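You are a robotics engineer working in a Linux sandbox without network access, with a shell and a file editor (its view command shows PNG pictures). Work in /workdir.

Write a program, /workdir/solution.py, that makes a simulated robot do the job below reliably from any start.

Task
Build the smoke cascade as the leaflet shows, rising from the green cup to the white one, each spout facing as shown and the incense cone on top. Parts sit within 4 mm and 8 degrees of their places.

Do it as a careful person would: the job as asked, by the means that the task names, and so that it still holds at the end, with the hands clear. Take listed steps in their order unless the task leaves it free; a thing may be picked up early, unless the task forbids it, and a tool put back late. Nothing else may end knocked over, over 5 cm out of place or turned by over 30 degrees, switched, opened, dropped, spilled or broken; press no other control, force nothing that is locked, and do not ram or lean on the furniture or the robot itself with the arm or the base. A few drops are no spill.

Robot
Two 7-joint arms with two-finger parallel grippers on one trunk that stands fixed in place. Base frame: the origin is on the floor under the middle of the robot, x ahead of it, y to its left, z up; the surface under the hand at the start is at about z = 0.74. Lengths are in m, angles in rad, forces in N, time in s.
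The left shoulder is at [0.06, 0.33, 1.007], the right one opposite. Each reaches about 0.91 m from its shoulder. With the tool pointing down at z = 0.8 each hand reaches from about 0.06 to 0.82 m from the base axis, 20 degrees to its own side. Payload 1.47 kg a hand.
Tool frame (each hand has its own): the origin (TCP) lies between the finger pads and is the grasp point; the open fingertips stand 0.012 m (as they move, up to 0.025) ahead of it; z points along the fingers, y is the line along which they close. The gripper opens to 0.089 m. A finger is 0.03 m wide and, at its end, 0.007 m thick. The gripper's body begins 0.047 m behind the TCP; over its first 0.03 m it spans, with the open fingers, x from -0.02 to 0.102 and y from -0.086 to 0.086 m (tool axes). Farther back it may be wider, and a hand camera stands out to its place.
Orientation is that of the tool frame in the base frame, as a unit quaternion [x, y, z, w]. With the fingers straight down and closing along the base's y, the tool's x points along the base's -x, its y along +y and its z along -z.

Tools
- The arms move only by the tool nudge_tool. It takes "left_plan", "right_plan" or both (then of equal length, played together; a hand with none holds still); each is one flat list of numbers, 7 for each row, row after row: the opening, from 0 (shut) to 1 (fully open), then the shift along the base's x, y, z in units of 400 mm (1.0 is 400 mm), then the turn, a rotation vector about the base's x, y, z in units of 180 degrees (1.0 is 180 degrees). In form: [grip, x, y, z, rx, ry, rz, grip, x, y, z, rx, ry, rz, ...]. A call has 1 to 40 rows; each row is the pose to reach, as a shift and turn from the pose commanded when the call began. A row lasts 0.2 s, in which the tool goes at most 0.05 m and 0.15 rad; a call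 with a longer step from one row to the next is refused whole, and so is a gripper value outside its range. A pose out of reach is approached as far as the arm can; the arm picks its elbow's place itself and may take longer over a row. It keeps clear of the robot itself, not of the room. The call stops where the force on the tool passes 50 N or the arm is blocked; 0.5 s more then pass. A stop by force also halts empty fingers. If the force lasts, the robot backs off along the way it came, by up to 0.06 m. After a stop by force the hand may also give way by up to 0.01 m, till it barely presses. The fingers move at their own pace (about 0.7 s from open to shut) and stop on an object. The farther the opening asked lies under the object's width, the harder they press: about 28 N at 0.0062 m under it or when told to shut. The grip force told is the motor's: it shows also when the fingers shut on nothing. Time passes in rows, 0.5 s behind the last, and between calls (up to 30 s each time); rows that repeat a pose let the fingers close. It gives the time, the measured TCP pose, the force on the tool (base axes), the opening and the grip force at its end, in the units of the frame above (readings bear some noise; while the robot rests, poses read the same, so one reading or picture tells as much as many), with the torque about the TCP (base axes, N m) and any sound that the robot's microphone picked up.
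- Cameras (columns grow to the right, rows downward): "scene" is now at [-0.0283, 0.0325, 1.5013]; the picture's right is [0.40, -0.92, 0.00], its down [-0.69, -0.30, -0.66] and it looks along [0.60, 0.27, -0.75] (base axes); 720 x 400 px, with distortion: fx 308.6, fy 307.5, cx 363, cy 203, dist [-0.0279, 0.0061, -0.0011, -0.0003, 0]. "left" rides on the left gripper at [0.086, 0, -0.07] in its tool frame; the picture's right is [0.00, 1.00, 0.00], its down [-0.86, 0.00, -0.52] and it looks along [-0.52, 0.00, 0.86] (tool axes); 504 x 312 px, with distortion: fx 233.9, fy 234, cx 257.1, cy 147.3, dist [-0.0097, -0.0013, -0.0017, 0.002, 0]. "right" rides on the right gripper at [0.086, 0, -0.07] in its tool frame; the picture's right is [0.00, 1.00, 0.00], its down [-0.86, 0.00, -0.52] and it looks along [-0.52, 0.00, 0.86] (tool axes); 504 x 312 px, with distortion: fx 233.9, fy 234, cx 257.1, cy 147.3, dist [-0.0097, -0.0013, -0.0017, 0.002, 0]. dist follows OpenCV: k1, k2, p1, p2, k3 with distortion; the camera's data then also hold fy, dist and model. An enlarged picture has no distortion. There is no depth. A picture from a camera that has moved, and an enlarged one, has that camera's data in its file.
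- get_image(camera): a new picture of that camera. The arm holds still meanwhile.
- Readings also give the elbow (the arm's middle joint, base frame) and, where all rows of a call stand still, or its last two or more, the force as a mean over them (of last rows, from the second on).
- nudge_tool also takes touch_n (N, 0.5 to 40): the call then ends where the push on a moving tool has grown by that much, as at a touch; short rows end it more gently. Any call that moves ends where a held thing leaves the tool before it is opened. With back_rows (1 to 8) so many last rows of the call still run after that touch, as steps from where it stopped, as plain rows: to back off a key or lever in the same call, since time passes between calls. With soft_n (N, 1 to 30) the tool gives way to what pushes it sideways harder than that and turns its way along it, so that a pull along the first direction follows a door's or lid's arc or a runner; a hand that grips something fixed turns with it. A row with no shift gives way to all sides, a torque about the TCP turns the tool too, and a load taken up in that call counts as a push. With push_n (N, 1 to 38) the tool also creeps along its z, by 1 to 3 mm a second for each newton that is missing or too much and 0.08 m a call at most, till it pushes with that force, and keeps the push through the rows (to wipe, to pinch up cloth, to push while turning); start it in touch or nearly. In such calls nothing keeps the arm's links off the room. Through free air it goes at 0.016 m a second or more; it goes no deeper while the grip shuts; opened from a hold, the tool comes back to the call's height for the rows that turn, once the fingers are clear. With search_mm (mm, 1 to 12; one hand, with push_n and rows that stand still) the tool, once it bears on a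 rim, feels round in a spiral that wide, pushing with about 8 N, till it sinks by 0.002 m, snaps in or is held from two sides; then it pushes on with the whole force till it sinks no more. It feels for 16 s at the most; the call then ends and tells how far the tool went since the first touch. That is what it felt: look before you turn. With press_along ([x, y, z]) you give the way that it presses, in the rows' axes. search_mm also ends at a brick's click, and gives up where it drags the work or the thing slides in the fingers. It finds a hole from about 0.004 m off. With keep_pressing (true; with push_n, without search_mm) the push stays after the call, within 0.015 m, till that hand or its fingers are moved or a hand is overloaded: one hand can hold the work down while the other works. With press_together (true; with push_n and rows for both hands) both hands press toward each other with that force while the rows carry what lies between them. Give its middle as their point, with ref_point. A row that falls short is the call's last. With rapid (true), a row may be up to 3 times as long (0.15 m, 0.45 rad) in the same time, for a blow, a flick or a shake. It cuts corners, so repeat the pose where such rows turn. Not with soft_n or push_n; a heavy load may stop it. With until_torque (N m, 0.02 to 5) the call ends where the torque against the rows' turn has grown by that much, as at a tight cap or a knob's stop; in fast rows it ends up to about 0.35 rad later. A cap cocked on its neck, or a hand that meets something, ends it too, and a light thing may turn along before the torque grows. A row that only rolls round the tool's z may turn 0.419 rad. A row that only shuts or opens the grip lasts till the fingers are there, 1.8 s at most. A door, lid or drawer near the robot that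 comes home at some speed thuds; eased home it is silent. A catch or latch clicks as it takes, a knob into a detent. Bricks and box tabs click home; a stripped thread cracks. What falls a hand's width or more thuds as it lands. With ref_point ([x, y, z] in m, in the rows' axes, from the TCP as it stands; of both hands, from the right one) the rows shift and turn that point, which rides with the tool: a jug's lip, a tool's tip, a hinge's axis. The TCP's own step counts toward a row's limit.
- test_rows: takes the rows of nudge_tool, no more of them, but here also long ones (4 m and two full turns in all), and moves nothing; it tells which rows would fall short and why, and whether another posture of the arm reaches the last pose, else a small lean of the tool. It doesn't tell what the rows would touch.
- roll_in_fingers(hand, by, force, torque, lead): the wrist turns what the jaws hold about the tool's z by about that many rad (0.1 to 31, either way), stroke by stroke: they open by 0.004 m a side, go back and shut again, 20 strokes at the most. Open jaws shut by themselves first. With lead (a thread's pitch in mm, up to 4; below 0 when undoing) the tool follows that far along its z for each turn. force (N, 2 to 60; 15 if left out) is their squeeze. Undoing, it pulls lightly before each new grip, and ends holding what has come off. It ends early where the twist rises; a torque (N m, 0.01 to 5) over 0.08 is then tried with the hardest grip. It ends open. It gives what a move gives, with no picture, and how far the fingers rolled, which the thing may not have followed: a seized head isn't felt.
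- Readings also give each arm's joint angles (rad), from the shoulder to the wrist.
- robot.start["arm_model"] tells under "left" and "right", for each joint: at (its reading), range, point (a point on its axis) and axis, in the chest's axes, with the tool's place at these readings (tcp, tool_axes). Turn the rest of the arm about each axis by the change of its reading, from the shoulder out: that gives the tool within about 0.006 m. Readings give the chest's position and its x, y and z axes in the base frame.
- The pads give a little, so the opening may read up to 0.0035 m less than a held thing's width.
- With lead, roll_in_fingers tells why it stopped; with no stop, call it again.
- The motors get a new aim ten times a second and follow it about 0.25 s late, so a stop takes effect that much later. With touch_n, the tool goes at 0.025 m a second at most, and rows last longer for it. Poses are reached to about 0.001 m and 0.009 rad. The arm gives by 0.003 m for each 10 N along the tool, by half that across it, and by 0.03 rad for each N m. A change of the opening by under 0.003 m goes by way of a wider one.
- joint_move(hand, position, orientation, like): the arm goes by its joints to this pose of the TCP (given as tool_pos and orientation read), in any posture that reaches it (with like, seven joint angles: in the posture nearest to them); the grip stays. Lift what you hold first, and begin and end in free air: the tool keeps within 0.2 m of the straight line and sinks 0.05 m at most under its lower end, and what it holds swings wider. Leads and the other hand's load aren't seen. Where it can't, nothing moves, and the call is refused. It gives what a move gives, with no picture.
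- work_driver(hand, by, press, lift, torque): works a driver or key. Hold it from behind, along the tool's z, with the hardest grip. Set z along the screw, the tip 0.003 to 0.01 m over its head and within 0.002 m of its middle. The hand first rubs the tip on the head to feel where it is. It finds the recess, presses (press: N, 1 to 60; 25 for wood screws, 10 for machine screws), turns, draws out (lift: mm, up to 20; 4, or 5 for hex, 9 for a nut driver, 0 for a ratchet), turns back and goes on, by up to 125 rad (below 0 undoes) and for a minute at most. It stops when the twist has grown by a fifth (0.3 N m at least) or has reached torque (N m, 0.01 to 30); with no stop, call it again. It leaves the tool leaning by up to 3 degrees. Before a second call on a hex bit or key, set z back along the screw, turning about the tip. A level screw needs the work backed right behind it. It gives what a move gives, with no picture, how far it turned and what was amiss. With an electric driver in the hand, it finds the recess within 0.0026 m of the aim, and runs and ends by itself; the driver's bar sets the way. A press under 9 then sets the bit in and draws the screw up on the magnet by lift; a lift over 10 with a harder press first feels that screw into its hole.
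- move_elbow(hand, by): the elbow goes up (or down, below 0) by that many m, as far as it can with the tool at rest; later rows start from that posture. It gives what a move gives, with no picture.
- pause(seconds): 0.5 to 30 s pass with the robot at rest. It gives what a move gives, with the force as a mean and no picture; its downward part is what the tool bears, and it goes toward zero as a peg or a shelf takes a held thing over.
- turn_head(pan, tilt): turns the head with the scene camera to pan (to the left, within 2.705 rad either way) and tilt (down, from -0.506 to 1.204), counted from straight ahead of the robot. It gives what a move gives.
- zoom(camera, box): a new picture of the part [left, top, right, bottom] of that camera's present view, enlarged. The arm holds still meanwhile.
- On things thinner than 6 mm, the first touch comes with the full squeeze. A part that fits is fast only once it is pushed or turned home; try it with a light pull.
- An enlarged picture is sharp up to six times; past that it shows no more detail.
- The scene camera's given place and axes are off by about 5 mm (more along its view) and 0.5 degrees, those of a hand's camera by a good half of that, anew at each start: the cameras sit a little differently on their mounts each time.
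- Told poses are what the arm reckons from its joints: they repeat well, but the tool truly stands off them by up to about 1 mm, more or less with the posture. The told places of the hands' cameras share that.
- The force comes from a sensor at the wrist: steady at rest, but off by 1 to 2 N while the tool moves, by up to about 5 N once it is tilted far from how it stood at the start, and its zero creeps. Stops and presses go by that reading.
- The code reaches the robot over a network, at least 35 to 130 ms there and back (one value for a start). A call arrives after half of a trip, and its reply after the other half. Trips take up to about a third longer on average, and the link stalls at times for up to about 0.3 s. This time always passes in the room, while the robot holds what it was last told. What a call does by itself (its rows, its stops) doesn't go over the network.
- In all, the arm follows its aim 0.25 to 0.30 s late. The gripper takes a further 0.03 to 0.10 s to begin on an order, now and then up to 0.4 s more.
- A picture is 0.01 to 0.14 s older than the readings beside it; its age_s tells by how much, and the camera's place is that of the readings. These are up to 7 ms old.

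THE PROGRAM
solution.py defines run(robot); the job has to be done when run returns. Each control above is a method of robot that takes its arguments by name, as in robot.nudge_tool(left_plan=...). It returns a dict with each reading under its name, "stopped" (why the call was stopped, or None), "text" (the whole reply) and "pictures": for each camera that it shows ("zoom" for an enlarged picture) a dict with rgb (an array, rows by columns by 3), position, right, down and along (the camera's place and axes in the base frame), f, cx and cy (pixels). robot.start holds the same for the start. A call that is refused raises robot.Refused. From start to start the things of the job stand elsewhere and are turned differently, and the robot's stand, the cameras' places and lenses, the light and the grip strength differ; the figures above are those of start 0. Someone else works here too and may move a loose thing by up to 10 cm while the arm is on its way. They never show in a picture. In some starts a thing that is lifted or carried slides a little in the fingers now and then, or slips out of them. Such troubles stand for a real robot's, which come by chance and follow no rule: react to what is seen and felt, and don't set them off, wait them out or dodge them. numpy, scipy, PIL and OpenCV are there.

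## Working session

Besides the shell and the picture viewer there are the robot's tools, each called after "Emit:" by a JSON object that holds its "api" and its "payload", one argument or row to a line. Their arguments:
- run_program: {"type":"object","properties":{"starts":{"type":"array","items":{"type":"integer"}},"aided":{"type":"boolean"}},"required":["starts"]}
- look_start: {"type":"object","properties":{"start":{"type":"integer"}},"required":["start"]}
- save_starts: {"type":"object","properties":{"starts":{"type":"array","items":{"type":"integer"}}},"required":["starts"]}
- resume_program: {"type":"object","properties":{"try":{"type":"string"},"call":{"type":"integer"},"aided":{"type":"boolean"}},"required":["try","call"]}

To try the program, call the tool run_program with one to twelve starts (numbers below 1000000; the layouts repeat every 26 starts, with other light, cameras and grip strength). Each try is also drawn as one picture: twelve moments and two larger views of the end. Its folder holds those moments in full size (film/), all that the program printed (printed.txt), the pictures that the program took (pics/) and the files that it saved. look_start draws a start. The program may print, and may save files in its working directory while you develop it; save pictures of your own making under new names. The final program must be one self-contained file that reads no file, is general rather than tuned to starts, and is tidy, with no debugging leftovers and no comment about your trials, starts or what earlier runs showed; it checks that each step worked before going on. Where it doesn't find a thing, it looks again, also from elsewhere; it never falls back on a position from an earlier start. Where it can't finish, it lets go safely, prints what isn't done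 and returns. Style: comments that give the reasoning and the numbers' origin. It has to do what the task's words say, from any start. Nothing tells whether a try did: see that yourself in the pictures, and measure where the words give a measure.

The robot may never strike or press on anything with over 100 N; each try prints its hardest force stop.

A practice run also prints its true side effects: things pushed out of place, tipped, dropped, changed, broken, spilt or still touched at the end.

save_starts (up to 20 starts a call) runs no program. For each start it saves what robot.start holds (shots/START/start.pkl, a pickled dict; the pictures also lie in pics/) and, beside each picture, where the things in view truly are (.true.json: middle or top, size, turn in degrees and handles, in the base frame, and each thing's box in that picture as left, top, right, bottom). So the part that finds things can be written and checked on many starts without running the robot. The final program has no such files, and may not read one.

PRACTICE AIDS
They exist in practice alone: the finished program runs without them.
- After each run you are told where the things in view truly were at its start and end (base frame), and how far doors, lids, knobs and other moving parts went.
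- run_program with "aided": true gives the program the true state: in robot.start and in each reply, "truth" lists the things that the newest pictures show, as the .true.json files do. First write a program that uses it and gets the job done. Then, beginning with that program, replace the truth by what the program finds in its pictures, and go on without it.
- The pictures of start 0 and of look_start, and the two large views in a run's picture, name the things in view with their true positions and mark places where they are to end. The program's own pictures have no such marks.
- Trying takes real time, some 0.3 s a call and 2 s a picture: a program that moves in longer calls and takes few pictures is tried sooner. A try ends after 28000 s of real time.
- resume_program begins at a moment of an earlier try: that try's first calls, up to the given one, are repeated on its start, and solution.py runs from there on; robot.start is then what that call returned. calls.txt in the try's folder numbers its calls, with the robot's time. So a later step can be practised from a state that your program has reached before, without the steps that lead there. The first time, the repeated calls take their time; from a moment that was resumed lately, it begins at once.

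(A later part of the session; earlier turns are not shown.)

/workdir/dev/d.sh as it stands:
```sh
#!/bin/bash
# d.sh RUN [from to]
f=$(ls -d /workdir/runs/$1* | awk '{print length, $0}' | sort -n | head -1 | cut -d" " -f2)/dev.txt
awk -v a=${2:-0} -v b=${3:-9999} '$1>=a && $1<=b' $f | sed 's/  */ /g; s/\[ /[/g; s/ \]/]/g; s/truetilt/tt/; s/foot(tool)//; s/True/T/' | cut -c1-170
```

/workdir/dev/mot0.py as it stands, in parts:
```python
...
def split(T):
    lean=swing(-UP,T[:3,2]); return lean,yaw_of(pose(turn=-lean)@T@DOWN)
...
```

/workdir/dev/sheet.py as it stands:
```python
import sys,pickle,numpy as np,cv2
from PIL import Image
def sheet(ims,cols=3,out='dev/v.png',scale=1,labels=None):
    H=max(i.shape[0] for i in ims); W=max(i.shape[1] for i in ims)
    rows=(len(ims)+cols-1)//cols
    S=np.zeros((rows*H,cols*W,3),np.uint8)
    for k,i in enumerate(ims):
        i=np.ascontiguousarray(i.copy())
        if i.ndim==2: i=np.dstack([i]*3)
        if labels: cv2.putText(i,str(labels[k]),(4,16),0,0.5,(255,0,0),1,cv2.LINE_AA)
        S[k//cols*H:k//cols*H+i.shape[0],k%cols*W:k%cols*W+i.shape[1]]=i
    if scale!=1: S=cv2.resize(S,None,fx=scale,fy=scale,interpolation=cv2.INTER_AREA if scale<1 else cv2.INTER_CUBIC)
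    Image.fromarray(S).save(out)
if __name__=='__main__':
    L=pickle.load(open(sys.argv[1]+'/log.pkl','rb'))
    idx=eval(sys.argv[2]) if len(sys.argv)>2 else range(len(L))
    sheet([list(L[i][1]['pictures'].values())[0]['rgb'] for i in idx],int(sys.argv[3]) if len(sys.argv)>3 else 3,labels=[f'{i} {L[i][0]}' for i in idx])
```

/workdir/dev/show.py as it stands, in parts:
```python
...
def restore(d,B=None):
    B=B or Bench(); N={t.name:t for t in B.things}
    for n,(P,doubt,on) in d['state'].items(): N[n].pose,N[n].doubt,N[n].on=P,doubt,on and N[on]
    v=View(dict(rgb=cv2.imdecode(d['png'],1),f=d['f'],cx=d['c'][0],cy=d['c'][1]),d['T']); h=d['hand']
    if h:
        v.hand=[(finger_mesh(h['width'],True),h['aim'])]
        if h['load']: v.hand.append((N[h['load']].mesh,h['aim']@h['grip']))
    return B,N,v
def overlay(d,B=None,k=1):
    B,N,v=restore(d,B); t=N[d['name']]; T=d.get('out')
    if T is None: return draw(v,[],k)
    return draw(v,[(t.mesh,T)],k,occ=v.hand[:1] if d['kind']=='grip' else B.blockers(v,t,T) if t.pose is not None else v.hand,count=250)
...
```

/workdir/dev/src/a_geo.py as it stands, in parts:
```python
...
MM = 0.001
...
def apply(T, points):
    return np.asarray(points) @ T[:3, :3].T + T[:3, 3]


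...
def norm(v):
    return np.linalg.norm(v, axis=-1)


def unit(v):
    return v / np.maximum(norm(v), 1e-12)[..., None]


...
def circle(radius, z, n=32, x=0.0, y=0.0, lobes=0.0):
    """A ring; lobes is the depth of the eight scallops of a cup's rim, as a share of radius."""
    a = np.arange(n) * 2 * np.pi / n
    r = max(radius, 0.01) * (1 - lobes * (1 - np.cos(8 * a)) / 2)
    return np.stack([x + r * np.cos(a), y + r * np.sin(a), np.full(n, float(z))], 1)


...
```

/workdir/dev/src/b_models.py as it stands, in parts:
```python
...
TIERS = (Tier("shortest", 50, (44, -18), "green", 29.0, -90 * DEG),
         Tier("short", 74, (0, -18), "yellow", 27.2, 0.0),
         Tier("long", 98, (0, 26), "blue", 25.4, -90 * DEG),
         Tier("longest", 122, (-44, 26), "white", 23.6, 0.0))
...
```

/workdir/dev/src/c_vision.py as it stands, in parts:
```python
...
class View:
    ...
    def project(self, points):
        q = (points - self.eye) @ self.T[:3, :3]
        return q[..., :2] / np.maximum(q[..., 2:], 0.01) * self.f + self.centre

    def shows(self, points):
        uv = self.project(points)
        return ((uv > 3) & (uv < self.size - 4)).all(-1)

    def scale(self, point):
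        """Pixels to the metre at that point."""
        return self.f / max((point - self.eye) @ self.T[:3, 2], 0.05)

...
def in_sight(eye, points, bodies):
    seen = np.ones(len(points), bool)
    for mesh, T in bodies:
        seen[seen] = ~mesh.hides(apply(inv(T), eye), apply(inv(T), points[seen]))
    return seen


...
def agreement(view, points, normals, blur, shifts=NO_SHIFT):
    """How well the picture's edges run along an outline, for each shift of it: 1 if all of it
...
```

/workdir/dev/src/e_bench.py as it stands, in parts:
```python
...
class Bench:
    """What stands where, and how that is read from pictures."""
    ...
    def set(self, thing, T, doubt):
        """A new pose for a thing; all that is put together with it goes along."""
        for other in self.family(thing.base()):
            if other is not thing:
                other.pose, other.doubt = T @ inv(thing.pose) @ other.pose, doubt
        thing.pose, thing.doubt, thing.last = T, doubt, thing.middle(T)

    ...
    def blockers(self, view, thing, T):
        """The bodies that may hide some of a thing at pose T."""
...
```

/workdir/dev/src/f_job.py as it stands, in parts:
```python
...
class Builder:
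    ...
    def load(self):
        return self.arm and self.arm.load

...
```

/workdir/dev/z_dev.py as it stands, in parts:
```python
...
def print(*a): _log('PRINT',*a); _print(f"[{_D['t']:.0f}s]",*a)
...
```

```bash
cd /workdir/dev; for r in 134 137 138; do echo == $r; ./d.sh 053_start$r | grep -E "PLAN|PRINT|DROP|STOP" | grep -v "dropped" | tail -42 | cut -c1-120; done
```

```text
== 134
 50.5 #35 PLAN shortest stem left c0.2 w12 tilt0 post[101. 1.7] 0.0s
 87.9 #65 PLAN green cup right c0.6 w55 tilt0 post[173.2 -1.3] 0.0s
 116.2 #78 DROP green cup at [621.3 -69.3 841.8] basin 103.9309283894562
 164.3 #88 PLAN green cup right c3.5 w55 tilt-33 post[220.4 -0.6] 0.2s
 244.5 #163 PLAN short stem left c1.5 w12 tilt0 post[80.6 -1.3] 0.0s
 268.6 #175 DROP short stem at [650. 99. 911.3] basin 69.4938262656793
 281.8 #181 PLAN short stem NONE 4.0s
 281.8 #181 PLAN short stem NONE 3.5s
 281.8 #181 PRINT Trying again: no room can be made to get at the short stem.
 296.8 #185 PLAN short stem NONE 6.0s
 296.8 #185 PLAN short stem NONE 4.1s
 296.8 #185 PRINT Trying again: no room can be made to get at the short stem.
 313.0 #189 PLAN short stem NONE 4.3s
 313.0 #189 PLAN short stem NONE 5.3s
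 313.0 #189 PRINT Trying again: no room can be made to get at the short stem.
 328.9 #193 PLAN short stem NONE 6.1s
 328.9 #193 PLAN short stem NONE 4.1s
 328.9 #193 PRINT Trying again: no room can be made to get at the short stem.
 344.6 #197 PLAN short stem NONE 4.3s
 344.6 #197 PLAN short stem NONE 3.8s
 344.6 #197 PRINT Trying again: no room can be made to get at the short stem.
 360.5 #201 PLAN short stem NONE 5.0s
 360.5 #201 PLAN short stem NONE 3.8s
 360.5 #201 PRINT Trying again: no room can be made to get at the short stem.
 377.1 #205 PLAN short stem NONE 5.5s
 377.1 #205 PLAN short stem NONE 5.2s
 377.1 #205 PRINT Stopped: no room can be made to get at the short stem.
 393.2 #206 PRINT Not fitted: short stem, yellow cup, long stem, blue cup, longest stem, white cup, collar, incense cone
== 137
 626.6 #388 PLAN incense cone NONE 3.5s
 626.6 #388 PLAN incense cone NONE 3.7s
 626.6 #388 PLAN white cup left c0.0 w45 tilt0 post[111.8 0.3] -> [480. 200.] tilt0 lean0 10.9s
 669.2 #402 PLAN incense cone NONE 2.7s
 669.2 #402 PLAN incense cone NONE 2.1s
 669.2 #402 PLAN incense cone NONE 2.4s
 669.2 #402 PLAN incense cone NONE 2.3s
 669.2 #402 PLAN longest stem right c0.2 w12 tilt0 post[117.8 1.9] -> [640. -120.] tilt0 lean0 4.4s
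 714.3 #418 PLAN incense cone NONE 2.7s
 714.3 #418 PLAN incense cone NONE 2.2s
 714.3 #418 PLAN incense cone NONE 2.8s
 714.3 #418 PLAN incense cone NONE 2.4s
 714.3 #418 PLAN blue cup right c0.1 w48 tilt0 post[104.8 0.8] -> [560. -160.] tilt0 lean0 6.4s
 753.0 #432 PLAN incense cone NONE 2.6s
 753.0 #432 PLAN incense cone NONE 2.6s
 753.0 #432 PLAN incense cone NONE 2.8s
 753.0 #432 PLAN long stem left c1.1 w12 tilt0 post[157.3 2.3] -> [480. 320.] tilt0 lean0 8.8s
 799.6 #448 PLAN incense cone NONE 2.7s
 799.6 #448 PLAN incense cone NONE 2.3s
 799.6 #448 PLAN yellow cup left c0.1 w52 tilt0 post[125.6 0.4] -> [560. 320.] tilt0 lean0 6.5s
 832.4 #460 PLAN incense cone NONE 3.6s
 832.4 #460 PLAN drag incense cone right [27.7 -11.5 0.]
 849.0 #466 PRINT Trying again: the incense cone is not felt where it was seen.
 897.4 #487 PLAN incense cone NONE 5.9s
 897.4 #487 PLAN incense cone NONE 4.1s
 897.4 #487 PRINT Trying again: no room can be made to get at the incense cone.
 914.7 #491 PLAN incense cone NONE 8.2s
 914.7 #491 PLAN incense cone NONE 6.9s
 914.7 #491 PRINT Trying again: no room can be made to get at the incense cone.
 934.0 #495 PLAN incense cone NONE 7.3s
 934.0 #495 PLAN incense cone NONE 4.7s
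 934.0 #495 PRINT Trying again: no room can be made to get at the incense cone.
 953.1 #499 PLAN incense cone NONE 9.5s
 953.1 #499 PLAN incense cone NONE 7.2s
 953.1 #499 PRINT Trying again: no room can be made to get at the incense cone.
 972.5 #503 PLAN incense cone NONE 7.3s
 972.5 #503 PLAN incense cone NONE 6.3s
 972.5 #503 PRINT Trying again: no room can be made to get at the incense cone.
 992.5 #507 PLAN incense cone NONE 8.0s
 992.5 #507 PLAN incense cone NONE 4.9s
 992.5 #507 PRINT Stopped: no room can be made to get at the incense cone.
1012.0 #508 PRINT Not fitted: yellow cup, long stem, blue cup, longest stem, white cup, collar, incense cone.
== 138
 711.3 #425 PLAN incense cone NONE 8.5s
 711.3 #425 PLAN incense cone NONE 6.0s
 711.3 #425 PLAN longest stem right c0.2 w12 tilt0 post[124.3 -2.1] -> [400. -160.] tilt0 lean0 5.1s
 768.6 #441 PLAN incense cone NONE 6.8s
 768.6 #441 PLAN incense cone NONE 5.6s
 768.6 #441 PLAN incense cone NONE 7.1s
 768.6 #441 PLAN incense cone NONE 8.5s
 798.2 #444 PLAN incense cone NONE 5.9s
 798.2 #444 PLAN incense cone NONE 6.8s
 798.2 #444 PLAN incense cone NONE 9.4s
 798.2 #444 PLAN blue cup right c0.0 w48 tilt0 post[105. -0.1] -> [480. 120.] tilt0 lean0 10.8s
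 844.4 #457 PLAN incense cone NONE 7.5s
 844.4 #457 PLAN incense cone NONE 6.9s
 844.4 #457 PLAN incense cone NONE 5.7s
 844.4 #457 PLAN long stem right c0.8 w12 tilt0 post[105.4 -0.5] -> [520. -200.] tilt0 lean0 3.7s
 888.1 #471 PLAN incense cone NONE 9.2s
 888.1 #471 PLAN incense cone NONE 6.0s
 888.1 #471 PLAN yellow cup left c0.0 w52 tilt0 post[91.7 0.2] -> [440. 240.] tilt0 lean0 6.4s
 936.1 #487 PLAN incense cone NONE 8.1s
 936.1 #487 PLAN drag incense cone right [-27.7 11.5 0.]
 968.6 #501 PLAN incense cone NONE 6.9s
 968.6 #501 PLAN incense cone NONE 4.6s
 968.6 #501 PRINT Trying again: no room can be made to get at the incense cone.
 986.8 #505 PLAN incense cone NONE 6.8s
 986.8 #505 PLAN incense cone NONE 4.6s
 986.8 #505 PRINT Trying again: no room can be made to get at the incense cone.
1005.2 #509 PLAN incense cone NONE 9.4s
1005.2 #509 PLAN incense cone NONE 5.4s
1005.2 #509 PRINT Trying again: no room can be made to get at the incense cone.
1024.9 #513 PLAN incense cone NONE 7.5s
1024.9 #513 PLAN incense cone NONE 5.0s
1024.9 #513 PRINT Trying again: no room can be made to get at the incense cone.
1044.2 #517 PLAN incense cone NONE 8.1s
1044.2 #517 PLAN incense cone NONE 5.9s
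1044.2 #517 PRINT Trying again: no room can be made to get at the incense cone.
1064.8 #521 PLAN incense cone NONE 6.4s
1064.8 #521 PLAN incense cone NONE 4.8s
1064.8 #521 PRINT Trying again: no room can be made to get at the incense cone.
1083.6 #525 PLAN incense cone NONE 6.8s
1083.6 #525 PLAN incense cone NONE 4.8s
1083.6 #525 PRINT Stopped: no room can be made to get at the incense cone.
1100.8 #526 PRINT Not fitted: yellow cup, long stem, blue cup, longest stem, white cup, collar, incense cone.
```

```bash
cd /workdir/dev; cat show.py; cat lib.py; for r in 134 137 138; do ./d.sh 053_start$r | grep -E "pin (short stem|incense cone)" | tail -3 | cut -c1-130; done
```

```text
# python3 show.py RUN i j k ... : overlays of logged vision calls
from lib import *
def restore(d,B=None):
    B=B or Bench(); N={t.name:t for t in B.things}
    for n,(P,doubt,on) in d['state'].items(): N[n].pose,N[n].doubt,N[n].on=P,doubt,on and N[on]
    v=View(dict(rgb=cv2.imdecode(d['png'],1),f=d['f'],cx=d['c'][0],cy=d['c'][1]),d['T']); h=d['hand']
    if h:
        v.hand=[(finger_mesh(h['width'],True),h['aim'])]
        if h['load']: v.hand.append((N[h['load']].mesh,h['aim']@h['grip']))
    return B,N,v
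def overlay(d,B=None,k=1):
    B,N,v=restore(d,B); t=N[d['name']]; T=d.get('out')
    if T is None: return draw(v,[],k)
    return draw(v,[(t.mesh,T)],k,occ=v.hand[:1] if d['kind']=='grip' else B.blockers(v,t,T) if t.pose is not None else v.hand,count=250)
if __name__=='__main__':
    V=load(sys.argv[1])['vis']; idx=[j for a in sys.argv[2:] for j in (range(*map(int,a.split(':'))) if ':' in a else [int(a)])]; B=Bench()
    k=1.5 if len(idx)<=4 else 1
    ims=[overlay(V[i],B,k) for i in idx]; ims=[cv2.resize(i,(int(504*k),int(504*k*i.shape[0]/i.shape[1])),interpolation=cv2.INTER_AREA) if i.shape[1]>504*k+2 else i for i in ims]
    sheet(ims,2 if len(idx)<=4 else 3,'/workdir/dev/v.png',labels=[f"{i} {V[i]['kind']} {V[i]['name']}" for i in idx])
import sys,pickle,glob,time,json
sys.path.insert(0,'/workdir/dev')
from sheet import sheet
for _f in sorted(glob.glob('/workdir/dev/src/[a-y]_*.py')): exec(compile(open(_f).read(),_f,'exec'))
np.set_printoptions(precision=2,suppress=True,linewidth=200)
def load(run): return pickle.load(open(sorted(glob.glob(f'/workdir/runs/{run}*/log.pkl'),key=len)[0],'rb'))
def pic(r): return list(r['pictures'].values())[0]
def draw(v,items,k=1,gamma=0.7,occ=(),count=400):
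    im=cv2.resize((255*(v.rgb/255.)**gamma).astype(np.uint8),None,fx=k,fy=k,interpolation=cv2.INTER_CUBIC)
    for i,(m,T) in enumerate(items):
        for p in v.project(outline(v,m,T,[o for j,o in enumerate(items) if j!=i]+list(occ),count)[0]):
            if np.abs(p).max()<5000: cv2.circle(im,tuple(np.round(((p+0.5)*k-0.5)*16).astype(int)),10,(255,0,0),-1,cv2.LINE_AA,4)
    return im
def toolT(s,h):
    T=pose(s[h+'_tool_pos']); T[:3,:3]=Rotation.from_quat(s[h+'_orientation']).as_matrix(); return T
def six(T): return np.r_[T[:3,3]*1000,turn_between(np.eye(4),T)/DEG]
def builder(run,call):
    st=load(run)['states']; st=st[max(k for k in st if k<=call)]
    b=Builder(type('R',(),{'Refused':KeyError,'start':{**st['arms'][0]['reply'],'pictures':st['cams'],'head pan, tilt':[0,0]}})); N={t.name:t for t in b.bench.things}
    for n,(P,d,on,last) in st['things'].items(): N[n].pose,N[n].doubt,N[n].on,N[n].last=P,d,on and N[on],last
    b.spots=st['spots']
    for n,P in st.get('origins',{}).items(): N[n].origin=P
    for a,s in zip(b.arms,st['arms']):
        a.__dict__.update(s); a.load=s['load'] and N[s['load']]
        if st['arm']==a.side: b.arm=a
    return b,N
 344.6 #197 v61 pin short stem T 2.6s lean90 up9.4 err [-0.1 -0.3 1.2] 42.9 tt 90 90:0.68 78:0.53 101:0.55 96:0.55 79:0.55 80:0.52
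 360.5 #201 v65 pin short stem T 3.5s lean90 up10.0 err [-0.3 -0.7 1.7] -39.5 tt 90 90:0.66 79:0.61 96:0.53 80:0.61 101:0.60 85:0.
 377.1 #205 v69 pin short stem T 3.1s lean90 up10.1 err [-0. -0.5 1.9] -39.2 tt 90 90:0.70 80:0.58 101:0.62 79:0.62 84:0.28 79:0.6
 953.1 #499 v109 pin incense cone T 2.8s lean88 up8.6 err [1. -0.7 0.7] -0.0 tt 90 88:0.84 86:0.83 88:0.84 68:0.60 88:0.84 105:0.5
 972.5 #503 v113 pin incense cone T 2.2s lean88 up8.0 err [0.9 -0.6 0.1] 0.0 tt 90 88:0.84 82:0.64 88:0.84 88:0.84 65:0.59 108:0.5
 992.5 #507 v117 pin incense cone T 2.9s lean88 up8.0 err [0.9 -0.8 0.1] -0.0 tt 90 88:0.83 69:0.66 88:0.83 88:0.83 68:0.60 84:0.7
1044.2 #517 v117 pin incense cone T 2.4s lean89 up4.0 err [-0.3 0.2 -4.1] -0.0 tt 90 87:0.88 85:0.84 89:0.88 86:0.87 89:0.88 89:0.
1064.8 #521 v121 pin incense cone T 2.6s lean89 up4.0 err [-0.3 0.1 -4.1] -0.0 tt 90 84:0.83 84:0.83 89:0.88 85:0.85 85:0.86 85:0.
1083.6 #525 v125 pin incense cone T 2.0s lean88 up4.0 err [-0. 0.3 -3.8] 0.0 tt 90 87:0.87 88:0.88 89:0.87 86:0.86 87:0.88 86:0.85
```

```bash
cd /workdir/dev; cat > q28.py <<'E'
from show import *
ims=[]
for r,i in (('053_start134',69),('053_start137',117),('053_start138',125)):
    V=load(r)['vis']
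    for k in (i,i+1): 
        im=overlay(V[k],Bench(),1); ims.append(cv2.resize(im,(440,int(440*im.shape[0]/im.shape[1])),interpolation=cv2.INTER_AREA))
sheet(ims,2,'/workdir/dev/v.png',labels=['134','134','137','137','138','138'])
E
python3 q28.py
```

```text
(no output)
```

View /workdir/dev/v.png

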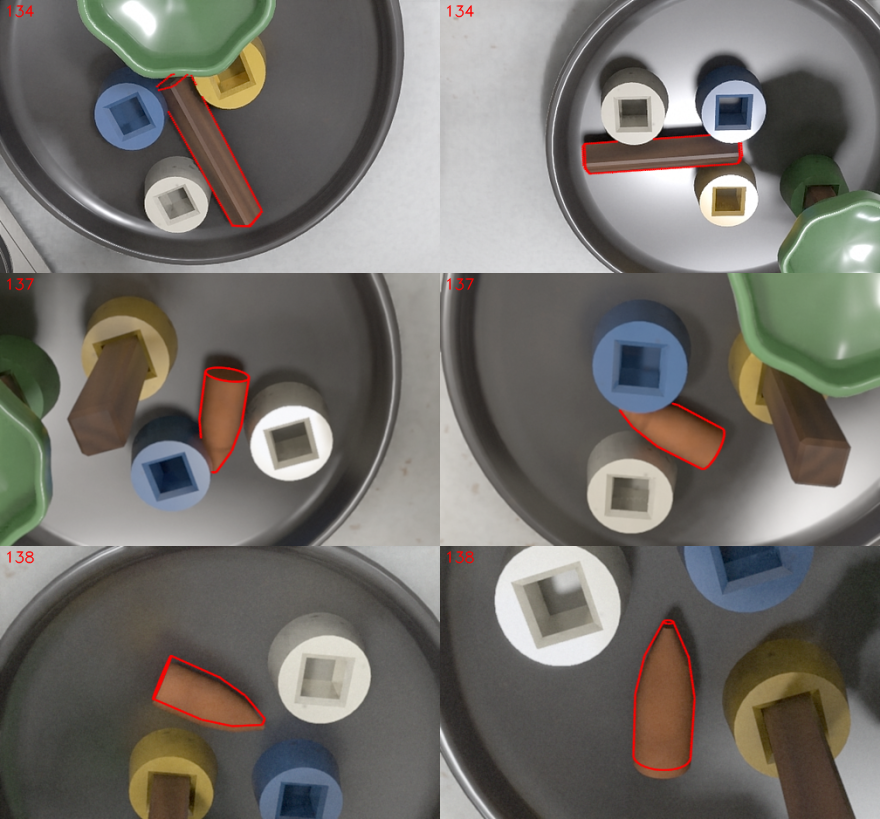

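```bash
cd /workdir/dev; cat > q29.py <<'E'
from lib import *
import os
for f in sorted(glob.glob('/workdir/runs/*/log.pkl')):
    n=int(f.split('/')[-2][:3])
    if n<30: continue
    try: L=pickle.load(open(f,'rb'))
    except Exception as e: continue
    basin=None; seen=set()
    for i,(nm,kw,r) in enumerate(L['calls']):
        for x in r.get('truth',[]):
            if 'basin' in x['name']: basin=np.array(x['centre'])
        for x in r.get('truth',[]):
            c=np.array(x['centre'])
            if basin is not None and 'basin' not in x['name'] and norm((c-basin)[:2])<0.075 and 0.74<c[2]<0.768 and (x['name'],round(c[2],3),x['tilt']) not in seen:
                seen.add((x['name'],round(c[2],3),x['tilt'])); print(f.split('/')[-2],i,x['name'],round(norm((c-basin)[:2])*1000),c[2],x['tilt'])
E
python3 q29.py | head -70
```

```text
032_start10 833 incense cone 49 0.756 90
035_start33 591 incense cone 19 0.756 90
035_start42 413 blue spouted cup 59 0.764 0
038_start42 0 blue spouted cup 59 0.764 0
041_start33 0 brass cone collar 60 0.759 89
041_start33 0 incense cone 31 0.756 90
042_start54 292 brass cone collar 59 0.759 89
051_start131 0 white spouted cup 49 0.763 40
052_start131 0 white spouted cup 49 0.763 40
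053_start134 172 short stem 32 0.756 90
053_start137 365 incense cone 27 0.756 90
053_start137 465 incense cone 27 0.755 90
053_start138 381 incense cone 20 0.756 90
053_start138 493 incense cone 20 0.755 90
053_start139 251 long stem 29 0.766 76
```

```bash
cd /workdir/dev; cat src/a_geo.py src/c_vision.py; sed -n 265,330p src/e_bench.py
```

```text
"""Builds the smoke cascade: four stems and cups in the basin, then the collar and the cone.

The cameras give no depth, but each thing has a known shape and rests on a known level. So it is
found by laying the outline of its model on the edges of a picture: roughly from the head, then
to a millimetre or two from the hand that is to work there. A part is looked at before it is
taken, between the fingers and after it is let go, and it is felt home by the force at the wrist.
What has been moved or dropped is sought, stood up if need be, and fitted anew.

Lengths are in m and angles in rad, unless they are marked otherwise. A pose is a 4 x 4 matrix.
A thing's own frame has its origin under its middle, on the face that it stands on, and z up.
"""

import collections
import contextlib
import copy
import itertools
import operator

import cv2
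import numpy as np
from scipy.spatial import cKDTree
from scipy.spatial.transform import Rotation

MM = 0.001
DEG = np.pi / 180
UP = np.array([0.0, 0.0, 1.0])
first, second = operator.itemgetter(0), operator.itemgetter(1)


# ---------------------------------------------------------------- poses

def pose(shift=(0, 0, 0), turn=(0, 0, 0)):
    """A pose from a position and a rotation vector."""
    T = np.eye(4)
    T[:3, :3] = cv2.Rodrigues(np.array(turn, float))[0]
    T[:3, 3] = shift
    return T


def upright(x, y, z, yaw=0.0):
    return pose((x, y, z), (0, 0, yaw))


def inv(T):
    back = np.eye(4)
    back[:3, :3] = T[:3, :3].T
    back[:3, 3] = -T[:3, :3].T @ T[:3, 3]
    return back


def apply(T, points):
    return np.asarray(points) @ T[:3, :3].T + T[:3, 3]


def shifted(T, by):
    T = T.copy()
    T[:3, 3] += by
    return T


def turned(T, turn, about):
    """T turned by a rotation vector about a point, both in the base frame."""
    return pose(about, turn) @ pose(-np.asarray(about)) @ T


def turn_between(A, B):
    """The rotation vector, in base axes, that takes A's orientation to B's."""
    return Rotation.from_matrix(B[:3, :3] @ A[:3, :3].T).as_rotvec()


def apart(A, B):
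    """The distance and the angle between two poses."""
    return np.array([norm((A - B)[:3, 3]), norm(turn_between(A, B))])


def swing(a, b):
    """The shortest rotation vector that takes direction a to direction b."""
    axis = np.cross(a, b)
    return unit(axis) * np.arctan2(norm(axis), np.dot(a, b))


def yaw_of(T):
    return np.arctan2(T[1, 0] - T[0, 1], T[0, 0] + T[1, 1])


def lean_of(T):
    return np.arccos(np.clip(T[2, 2], -1, 1))


def stands(T):
    return lean_of(T) < DEG


def wrap(angle, period=2 * np.pi):
    return (angle + period / 2) % period - period / 2


def norm(v):
    return np.linalg.norm(v, axis=-1)


def unit(v):
    return v / np.maximum(norm(v), 1e-12)[..., None]


def grid(*axes):
    return np.stack(np.meshgrid(*axes, indexing="ij"), -1).reshape(-1, len(axes))


def level_grid(reach, step):
    steps = np.arange(-round(reach / step), round(reach / step) + 1) * step
    return grid(steps, steps, [0.0])


def ball(centre, radius):
    """Six points that span a ball."""
    return centre + np.vstack([np.eye(3), -np.eye(3)]) * radius


# ---------------------------------------------------------------- meshes

class Mesh:
    """Skins stretched over stacks of rings, and lines drawn on them (all given in mm). An edge
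    whose faces meet at more than sharp degrees is a crease, which shows from every side."""

    def __init__(self, stacks, lines=(), sharp=60):
        vertices, faces, count = [], [], 0
        for stack in stacks:
            stack = np.array(stack, float)
            index = count + np.arange(stack[..., 0].size).reshape(stack.shape[:2])
            a, b = index[:-1], np.roll(index, -1, 1)[:-1]
            d, c = index[1:], np.roll(index, -1, 1)[1:]
            faces += [np.stack(t, -1).reshape(-1, 3) for t in ((a, b, c), (a, c, d))]
            vertices.append(stack.reshape(-1, 3))
            count += index.size
        lines = np.array(lines, float).reshape(-1, 3)
        self.V = np.vstack(vertices + [lines]) * MM
        self.F = np.vstack(faces)
        self.lines = count + np.arange(len(lines)).reshape(-1, 2)
        corners = self.V[self.F]
        cross = np.cross(corners[:, 1] - corners[:, 0], corners[:, 2] - corners[:, 0])
        self.normal = cross / np.maximum(norm(cross), 1e-30)[:, None]
        self.centre = corners.mean(1)
        # After sorting, the two faces that share an edge follow each other.
        ends = np.sort(self.F[:, [0, 1, 1, 2, 2, 0]].reshape(-1, 2), 1)
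        order = np.lexsort(ends.T)
        pair = np.flatnonzero((ends[order[1:]] == ends[order[:-1]]).all(1))
        self.edges = ends[order[pair]]
        self.sides = np.stack([order[pair] // 3, order[pair + 1] // 3], 1)
        self.crease = self.normal[self.sides].prod(1).sum(1) < np.cos(sharp * DEG)

    def moved(self, T):
        mesh = copy.copy(self)
        mesh.V, mesh.centre = apply(T, self.V), apply(T, self.centre)
        mesh.normal = self.normal @ T[:3, :3].T
        return mesh

    def facing(self, eye):
        return ((eye - self.centre) * self.normal).sum(1) > 0

    def hides(self, eye, points):
        """Which of the points this mesh covers as seen from eye (all in its own frame). A face
        has to be 0.4 mm nearer than a point, so that it doesn't hide its own edges."""
        front = self.facing(eye)
        a, b, c = (self.V[self.F[front, k]] - eye for k in range(3))
        rays = points - eye
        hit = np.ones((len(rays), len(a)), bool)
        for p, q in ((a, b), (b, c), (c, a)):
            hit &= rays @ np.cross(p, q).T <= 0
        ray, face = np.nonzero(hit)
        normal = self.normal[front][face]
        share = (normal * a[face]).sum(1) / ((normal * rays[ray]).sum(1) - 1e-15)
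        hidden = np.zeros(len(rays), bool)
        hidden[ray[(share > 0) & ((1 - share) * norm(rays[ray]) > 0.4 * MM)]] = True
        return hidden

    def cloud(self, spacing):
        """Points about spacing apart on the skin, the face that it stands on left out."""
        faces = self.V[self.F[self.centre[:, 2] > 0.1 * MM]]
        cuts = np.ceil(norm(faces - np.roll(faces, 1, 1)).max(1) / spacing).astype(int)
        points = []
        for n in np.unique(cuts):
            shares = np.array([(i, j, n - i - j) for i in range(n + 1) for j in range(n + 1 - i)])
            points.append((shares / n @ faces[cuts == n]).reshape(-1, 3))
        points = np.vstack(points)
        return points[np.unique(np.round(points / spacing), axis=0, return_index=True)[1]]


def circle(radius, z, n=32, x=0.0, y=0.0, lobes=0.0):
    """A ring; lobes is the depth of the eight scallops of a cup's rim, as a share of radius."""
    a = np.arange(n) * 2 * np.pi / n
    r = max(radius, 0.01) * (1 - lobes * (1 - np.cos(8 * a)) / 2)
    return np.stack([x + r * np.cos(a), y + r * np.sin(a), np.full(n, float(z))], 1)


def square(half, z, n=32, x=0.0, y=0.0):
    ring = circle(1, 0, n)
    return ring / np.abs(ring).max(1, keepdims=True) * half + [x, y, z]


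def oblong(a, b, z, cut=0.01, steps=2):
    """A ring of half sides a and b whose corners are cut, or with more steps rounded."""
    t = (np.arange(4)[:, None] + np.linspace(0, 1, steps)).ravel() * np.pi / 2
    sx, sy = np.repeat([1, -1, -1, 1], steps), np.repeat([1, 1, -1, -1], steps)
    return np.stack([sx * (a - cut) + cut * np.cos(t), sy * (b - cut) + cut * np.sin(t),
                     np.full(len(t), float(z))], 1)


def capped(rings):
    """A stack of rings with both ends closed."""
    def shrunk(ring):
        return ring.mean(0) + (ring - ring.mean(0)) * 1e-3

    rings = [np.array(ring, float) for ring in rings]
    return [shrunk(rings[0])] + rings + [shrunk(rings[-1])]


def block(x0, x1, y0, y1, z0, z1):
    return capped([[(x0, y0, z), (x1, y0, z), (x1, y1, z), (x0, y1, z)] for z in (z0, z1)])


def lathe(profile, n=32):
    """The stack of a round body, from its profile as (radius, height)."""
    return [circle(r, z, n) for r, z in profile]


def loop(points):
    return list(zip(points, np.roll(points, -1, 0)))


# ---------------------------------------------------------------- pictures
# A body is a (mesh, pose). A shot is a (view, mesh, the bodies that may hide some of it).

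NO_SHIFT = np.zeros((1, 3))


def camera_pose(picture):
    """The camera's pose; its told axes are rounded, so they are squared up."""
    T = pose(picture["position"])
    u, _, vt = np.linalg.svd(np.stack([picture[k] for k in ("right", "down", "along")], 1))
    T[:3, :3] = u @ vt
    return T


def box_round(camera, T, points):
    """The zoom box, of the picture's own shape, that shows the points from camera pose T.
    It enlarges six times at most, since there is no more detail to be had."""
    size = np.array(camera["rgb"].shape[1::-1])
    q = apply(inv(T), points)
    uv = q[:, :2] / np.maximum(q[:, 2:], 0.01) * camera["f"] + [camera["cx"], camera["cy"]]
    low, high = np.clip(uv.min(0), 0, size), np.clip(uv.max(0), 0, size)
    half = size / 2 * np.clip(((high - low) / size).max(), 1 / 6, 1)
    middle = np.clip((low + high) / 2, half, size - half)
    return np.r_[middle - half, middle + half].tolist()


def sample(image, uv):
    """An image's values at pixel positions of any shape; zero outside."""
    flat = uv.astype(np.float32, copy=False).reshape(-1, uv.shape[-2], 2)
    rows = 30000                # OpenCV takes fewer than 2 ** 15 rows at a time
    pieces = [cv2.remap(image, flat[i:i + rows], None, cv2.INTER_LINEAR)
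              for i in range(0, len(flat), rows)]
    return np.concatenate(pieces).reshape(uv.shape[:-1] + image.shape[2:])


class View:
    """An enlarged, hence undistorted, picture and the camera's pose for it."""

    def __init__(self, picture, T):
        self.T, self.eye = T, T[:3, 3]
        self.f, self.centre = picture["f"], np.array([picture["cx"], picture["cy"]])
        self.rgb = picture["rgb"].astype(np.float32)
        self.soft = cv2.GaussianBlur(self.rgb, (0, 0), 0.7)     # less the grain of single pixels
        self.size = np.array(self.rgb.shape[1::-1])
        self.hand = []          # bodies: the fingers and what they hold
        self.fields = {}        # what field() has worked out, by blur
        self.grain = 1.0        # scales the contrast under which an edge counts as faint
        self.free = np.full(self.rgb.shape[:2], 1e3, np.float32)    # px from edges struck out

    def project(self, points):
        q = (points - self.eye) @ self.T[:3, :3]
        return q[..., :2] / np.maximum(q[..., 2:], 0.01) * self.f + self.centre

    def shows(self, points):
        uv = self.project(points)
        return ((uv > 3) & (uv < self.size - 4)).all(-1)

    def scale(self, point):
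        """Pixels to the metre at that point."""
        return self.f / max((point - self.eye) @ self.T[:3, 2], 0.05)

    def without(self, outlines, margin):
        """This view with all edges struck out that lie within margin of the outlines."""
        view, free = copy.copy(self), np.ones(self.free.shape, np.uint8)
        for points in outlines:
            for point in points[self.shows(points)]:
                centre = [int(x) for x in self.project(point).round()]
                cv2.circle(free, centre, round(margin * self.scale(point)), 0, -1)
        view.fields, view.free = {}, cv2.distanceTransform(free, cv2.DIST_L2, 3)
        return view

    def field(self, blur):
        """The direction of the colour edges at that blur (px), as cos and sin of twice the
        angle: near length 1 on an edge, whether faint or strong, near 0 on a plain surface."""
        blur = 1.3 ** round(np.log(max(blur, 0.8)) / np.log(1.3))   # few steps, to be used again
        if blur not in self.fields:
            image = cv2.GaussianBlur(self.rgb, (0, 0), blur)
            # So scaled, a slope reads as the step in grey levels across the edge.
            gx, gy = (cv2.Sobel(image, cv2.CV_32F, *d) * np.float32(0.3 * np.hypot(blur, 1))
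                      for d in ((1, 0), (0, 1)))
            xx, yy, xy = (gx * gx).mean(2), (gy * gy).mean(2), (gx * gy).mean(2)
            # A camera's grain is a few grey levels, and more where the picture is bright.
            faint = self.grain * (2.5 + 0.025 * image.mean(2))
            strength = (self.free > blur) / (xx + yy + faint ** 2)
            self.fields[blur] = np.dstack([xx - yy, 2 * xy]) * strength[..., None]
        return self.fields[blur]

    def colours(self, points):
        """The colours at those points, as logarithms of red, green and blue."""
        points = points[self.shows(points)]
        if not len(points):
            return np.zeros((1, 3))
        return np.log(sample(self.rgb, self.project(points)) + 5)

    def colour(self, points):
        return np.median(self.colours(points), 0)


def in_sight(eye, points, bodies):
    seen = np.ones(len(points), bool)
    for mesh, T in bodies:
        seen[seen] = ~mesh.hides(apply(inv(T), eye), apply(inv(T), points[seen]))
    return seen


def outline(view, mesh, T, bodies=(), count=400):
    """Of count points, evenly spread on the edges of a mesh at pose T, those that are in sight,
    and the edges' normals in the picture."""
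    eye = apply(inv(T), view.eye)
    front = mesh.facing(eye)[mesh.sides]
    drawn = (front[:, 0] != front[:, 1]) | (mesh.crease & front.any(1))
    ends = mesh.V[np.vstack([mesh.edges[drawn], mesh.lines])]
    along = np.diff(view.project(apply(T, ends)), axis=1)[:, 0]
    length = np.minimum(norm(along), 2000)      # px; an edge may run on behind the camera
    total = np.cumsum(length)
    marks = (np.arange(count) + 0.5) / count * total[-1]
    k = np.searchsorted(total, marks)
    share = ((total[k] - marks) / length[k])[:, None]
    own = ends[k, 0] * share + ends[k, 1] * (1 - share)
    points = apply(T, own)
    seen = ~mesh.hides(eye, own)
    seen[seen] = in_sight(view.eye, points[seen], bodies)
    return points[seen], unit(along[k[seen]])[:, ::-1] * [1, -1]


def agreement(view, points, normals, blur, shifts=NO_SHIFT):
    """How well the picture's edges run along an outline, for each shift of it: 1 if all of it
    lies on clear edges of its own direction, about 0 on a plain or evenly grained surface."""
    q = ((points - view.eye) @ view.T[:3, :3]).astype(np.float32)
    d = (shifts @ view.T[:3, :3]).astype(np.float32)
    scale = np.float32(view.f) / (q[:, 2] + d[:, 2:])
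    uv = np.dstack([(q[:, k] + d[:, k:k + 1]) * scale + np.float32(view.centre[k]) for k in (0, 1)])
    twice = np.stack([normals[:, 0] ** 2 - normals[:, 1] ** 2, 2 * normals.prod(1)], 1)
    # All directions get about the same say, so a stem's short ends count as much as its sides.
    weight = 1 / (1.1 + twice @ twice.mean(0))
    wanted = np.float32(twice.T * weight / weight.sum()).T.ravel()
    return sample(view.field(blur), uv).reshape(len(d), -1) @ wanted


def search(view, mesh, poses, shifts, step, bodies=(), count=150):
    """The agreement for every pose (rows) and shift (columns). The shifts are about step apart,
    so the edges are blurred to be felt from nearly half a step away."""
    scores = np.zeros((len(poses), len(shifts)))
    for row, T in zip(scores, poses):
        points, normals = outline(view, mesh, T, bodies, count)
        if len(points) > count / 15:
            blur = 0.4 * step * view.scale(points.mean(0))
            row[:] = agreement(view, points, normals, blur, shifts)
    return scores


def best_of(shots, poses, shifts, step):
    scores = sum(search(view, mesh, poses, shifts, step, bodies) for view, mesh, bodies in shots)
    i, j = np.unravel_index(scores.argmax(), scores.shape)
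    return shifted(poses[i], shifts[j])


def nearest_edges(view, uv, normals, window):
    """The offsets (px) along the normals to the nearest clear colour edges, and their weights."""
    s = np.arange(-window - 1, window + 1.01, 0.5)
    line = uv[:, None] + normals[:, None] * s[:, None]
    aside = normals[:, None, ::-1] * [1.5, -1.5]
    profile = sum(cv2.remap(view.soft, (line + k * aside).astype(np.float32), None, cv2.INTER_CUBIC,
                            borderMode=cv2.BORDER_REPLICATE) for k in (-1, 0, 1)) / 3
    slope = norm(profile[:, 2:] - profile[:, :-2]) / np.sqrt(3)     # grey levels a pixel
    left, middle, right, s = slope[:, :-2], slope[:, 1:-1], slope[:, 2:], s[2:-2]
    # A slope under 1.5 is grain. From 10 on it is plainly an edge, and the nearest such one wins.
    peak = (middle >= right) & (middle > left)
    merit = peak * np.minimum(middle, 10) * np.exp(-0.8 * (s / window) ** 2)
    at = np.arange(len(uv)), merit.argmax(1)
    a, b, c = left[at], middle[at], right[at]
    offset = s[at[1]] + np.clip(0.25 * (a - c) / (a - 2 * b + c - 1e-9), -0.5, 0.5)
    return offset, (merit[at] > 0) * (b > 1.5) * b * b / (b * b + 9)


def fit(shots, T, frame, slack, expected=None):
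    """The pose near T that lays the outlines of the shots on the edges of their pictures. slack
    says how far it may shift along and turn about the axes of frame, as standard deviations
    from the expected pose (T, unless given). Edges are sought in a narrowing window."""
    home = inv(frame) @ (T if expected is None else expected)
    axes, stiffness = frame[:3, :3].T, 1 / np.maximum(slack, 1e-6) ** 2
    for window in (1.5 * MM, 1.0 * MM, 0.7 * MM, 0.5 * MM, 0.5 * MM):
        rows = []
        for view, mesh, bodies in shots:
            points, normals = outline(view, mesh, T, bodies)
            inside = view.shows(points)
            points, normals = points[inside], normals[inside]
            if len(points) < 10:
                continue
            uv, width = view.project(points), max(2.0, window * view.scale(points.mean(0)))
            moves = list(axes) + [np.cross(axis, points - frame[:3, 3]) for axis in axes]
            slopes = [((view.project(points + 1e-6 * move) - uv) * normals).sum(1) * 1e6
                      for move in moves]
            edges = nearest_edges(view, uv, normals, width)
            rows.append(np.column_stack([*slopes, *edges, np.full(len(uv), width)]))
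        if not rows:
            break
        rows = np.vstack(rows)
        J, (offset, weight, width) = rows[:, :6], rows[:, 6:].T
        gone = inv(frame) @ T @ inv(home)
        gone = np.r_[gone[:3, 3], turn_between(np.eye(4), gone)]
        w = weight
        for _ in range(8):      # least squares; Cauchy's weights shed the edges of other things
            change = np.linalg.solve(J.T @ (J * w[:, None]) + np.diag(stiffness),
                                     J.T @ (w * offset) - stiffness * gone)
            w = weight / (1 + ((offset - J @ change) / (0.25 * width)) ** 2)
        T = frame @ pose(change[:3], change[3:]) @ inv(frame) @ T
    return T


def match(view, mesh, T, bodies=()):
    """The agreement to a quarter of a millimetre, and the share of the outline that shows."""
    whole = len(outline(view, mesh, T)[0])
    points, normals = outline(view, mesh, T, bodies)
    inside = view.shows(points)
    if inside.any():
        inside &= sample(view.free, view.project(points)) > 2
    if inside.sum() < 10:
        return 0.0, 0.0
    blur = 0.25 * MM * view.scale(points.mean(0))
    return agreement(view, points[inside], normals[inside], blur)[0], inside.sum() / whole
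    def on_table(self, points):
        if self.leaflet.pose is None:
            return np.ones(len(points), bool)
        own = apply(inv(self.leaflet.pose), points)[:, :2]
        return ((own > TABLE_TOP[0]) & (own < TABLE_TOP[1])).all(1)

    def blockers(self, view, thing, T):
        """The bodies that may hide some of a thing at pose T."""
        ray, bodies, family = thing.middle(T) - view.eye, list(view.hand), self.family(thing.base())
        for other in self.known([thing]):
            place = T @ inv(thing.pose) @ other.pose if other in family else other.pose
            to = other.middle(place) - view.eye
            if norm(to - ray * np.clip(to @ ray / (ray @ ray), 0, 1)) < thing.radius + other.radius:
                bodies.append((other.mesh, place))
        return bodies

    def shot(self, view, thing, T):
        return view, thing.mesh, self.blockers(view, thing, T)

    def match(self, view, thing, T):
        return match(view, thing.mesh, T, self.blockers(view, thing, T))

    def coloured(self, view, thing, T, fallen):
        """Whether the picture has the thing's tint at pose T; the cups differ in little else.
        A tint is brightness, redness and blueness against the table round the thing, which takes
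        out the light and the camera's cast. The leeway is about half the step from one glaze to
        the next, but wide for brightness. A fallen part shows other faces, and glare, and its
        first pose is rough, so a seventh of it will do."""
        bodies = self.blockers(view, thing, T)
        skin = apply(T, thing.skin[::len(thing.skin) // 80 + 1])
        skin = skin[in_sight(view.eye, skin, [(thing.mesh, T), *bodies])]
        table = np.vstack([circle(thing.radius + out, TABLE, 32, *thing.middle(T)[:2])
                           for out in (0.02, 0.05, 0.09, 0.13)])
        table = table[in_sight(view.eye, table, bodies) & view.shows(table)][:32]
        r, g, b = ((view.colours(skin) if fallen else view.colour(skin)) - view.colour(table)).T
        right = abs(np.c_[g, r - g, b - g] - thing.tint) < (0.7, 0.17, 0.25)
        return right.all(1).mean() > 1 / 7

    # ------------------------------------------------------------ things that stand

    def shots(self, view, thing, T):
        """For a thing at pose T. All that is put together with it counts as one body, so that
        a dark stem's end is placed by the whole basin."""
        shots = [self.shot(view, thing, T)]
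        for other in self.family(thing.base()):
            if other is not thing:
                own = inv(thing.pose) @ other.pose
                if view.shows(apply(T @ own, other.skin[::10])).any():
                    shots.append((view, other.mesh.moved(own), self.blockers(view, other, T @ own)))
        return shots

    def settle(self, view, thing, T, reach, turn):
        """The best pose on the same level within reach and turn of T, its match, and the share
        of it that shows. The grid narrows, round by round, to what the picture resolves."""
        base = thing.base()
        if not base.period and abs(T[2, 2]) > 0.9:
            turn = 0
        finest = max(0.8 * MM, 1 / view.scale(thing.middle(T)))
        expected, slack = T, np.array([reach, reach, 0, 0, 0, turn / 4])
        while True:
            step = max(reach / 9, finest)
            n = int(np.ceil(turn * base.radius / step / 2))
            poses = [turned(T, UP * turn * k / max(n, 1), thing.top(T)) for k in range(-n, n + 1)]
            T = best_of(self.shots(view, thing, T), poses, level_grid(reach, step), step)
            if step == finest:
                break
```

```bash
cd /workdir/dev; cat > q30.py <<'E'
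from show import *
zs=np.arange(2,11,1.); rs=np.arange(14.5,17.1,0.5); S=np.zeros((len(zs),len(rs))); n=0
zs2=np.arange(2,14,1.); rs2=np.arange(68,84,1.); S2=np.zeros((len(zs2),len(rs2)))
for r in ('053_start134','053_start137','053_start138','053_start133','053_start135'):
    V=load(r)['vis']; B=Bench()
    ds=[d for d in V if d['kind']=='track' and d['name']=='basin' and d.get('out') is not None and d['hand']]
    for d in ds[::max(1,len(ds)//12)]:
        B,N,v=restore(d,B); T=d['out']; bodies=[(B.basin.mesh,T)]+B.blockers(v,B.basin,T)
        if v.scale(T[:3,3])<1500: continue
        def ag(R,z,x,y,vis):
            P=apply(T,circle(R,z,128,x,y)*MM); t=v.project(np.roll(P,-1,0))-v.project(np.roll(P,1,0)); nn=unit(t)[:,::-1]*[1,-1]
            return agreement(v,P[vis],nn[vis],0.9)[0]*vis.sum()
        for t in TIERS:
            P=apply(T,circle(17.5,6,128,*t.socket)*MM); vis=in_sight(v.eye,P,bodies)&v.shows(P)
            if vis.sum()<15: continue
            n+=vis.sum()
            for i,z in enumerate(zs):
                for j,R in enumerate(rs): S[i,j]+=ag(R,z,*t.socket,vis)
print(rs); 
for z,row in zip(zs,S/n): print(z,row)
E
python3 q30.py
```

```text
[14.5 15.  15.5 16.  16.5 17. ]
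2.0 [0.36 0.36 0.35 0.33 0.3  0.26]
3.0 [0.4  0.4  0.38 0.35 0.31 0.27]
4.0 [0.43 0.44 0.42 0.38 0.33 0.27]
5.0 [0.46 0.49 0.47 0.42 0.35 0.27]
6.0 [0.46 0.54 0.53 0.47 0.37 0.27]
7.0 [0.42 0.55 0.6  0.53 0.4  0.27]
8.0 [0.35 0.52 0.64 0.6  0.44 0.27]
9.0 [0.29 0.46 0.63 0.65 0.49 0.3 ]
10.0 [0.28 0.38 0.57 0.66 0.55 0.33]
```

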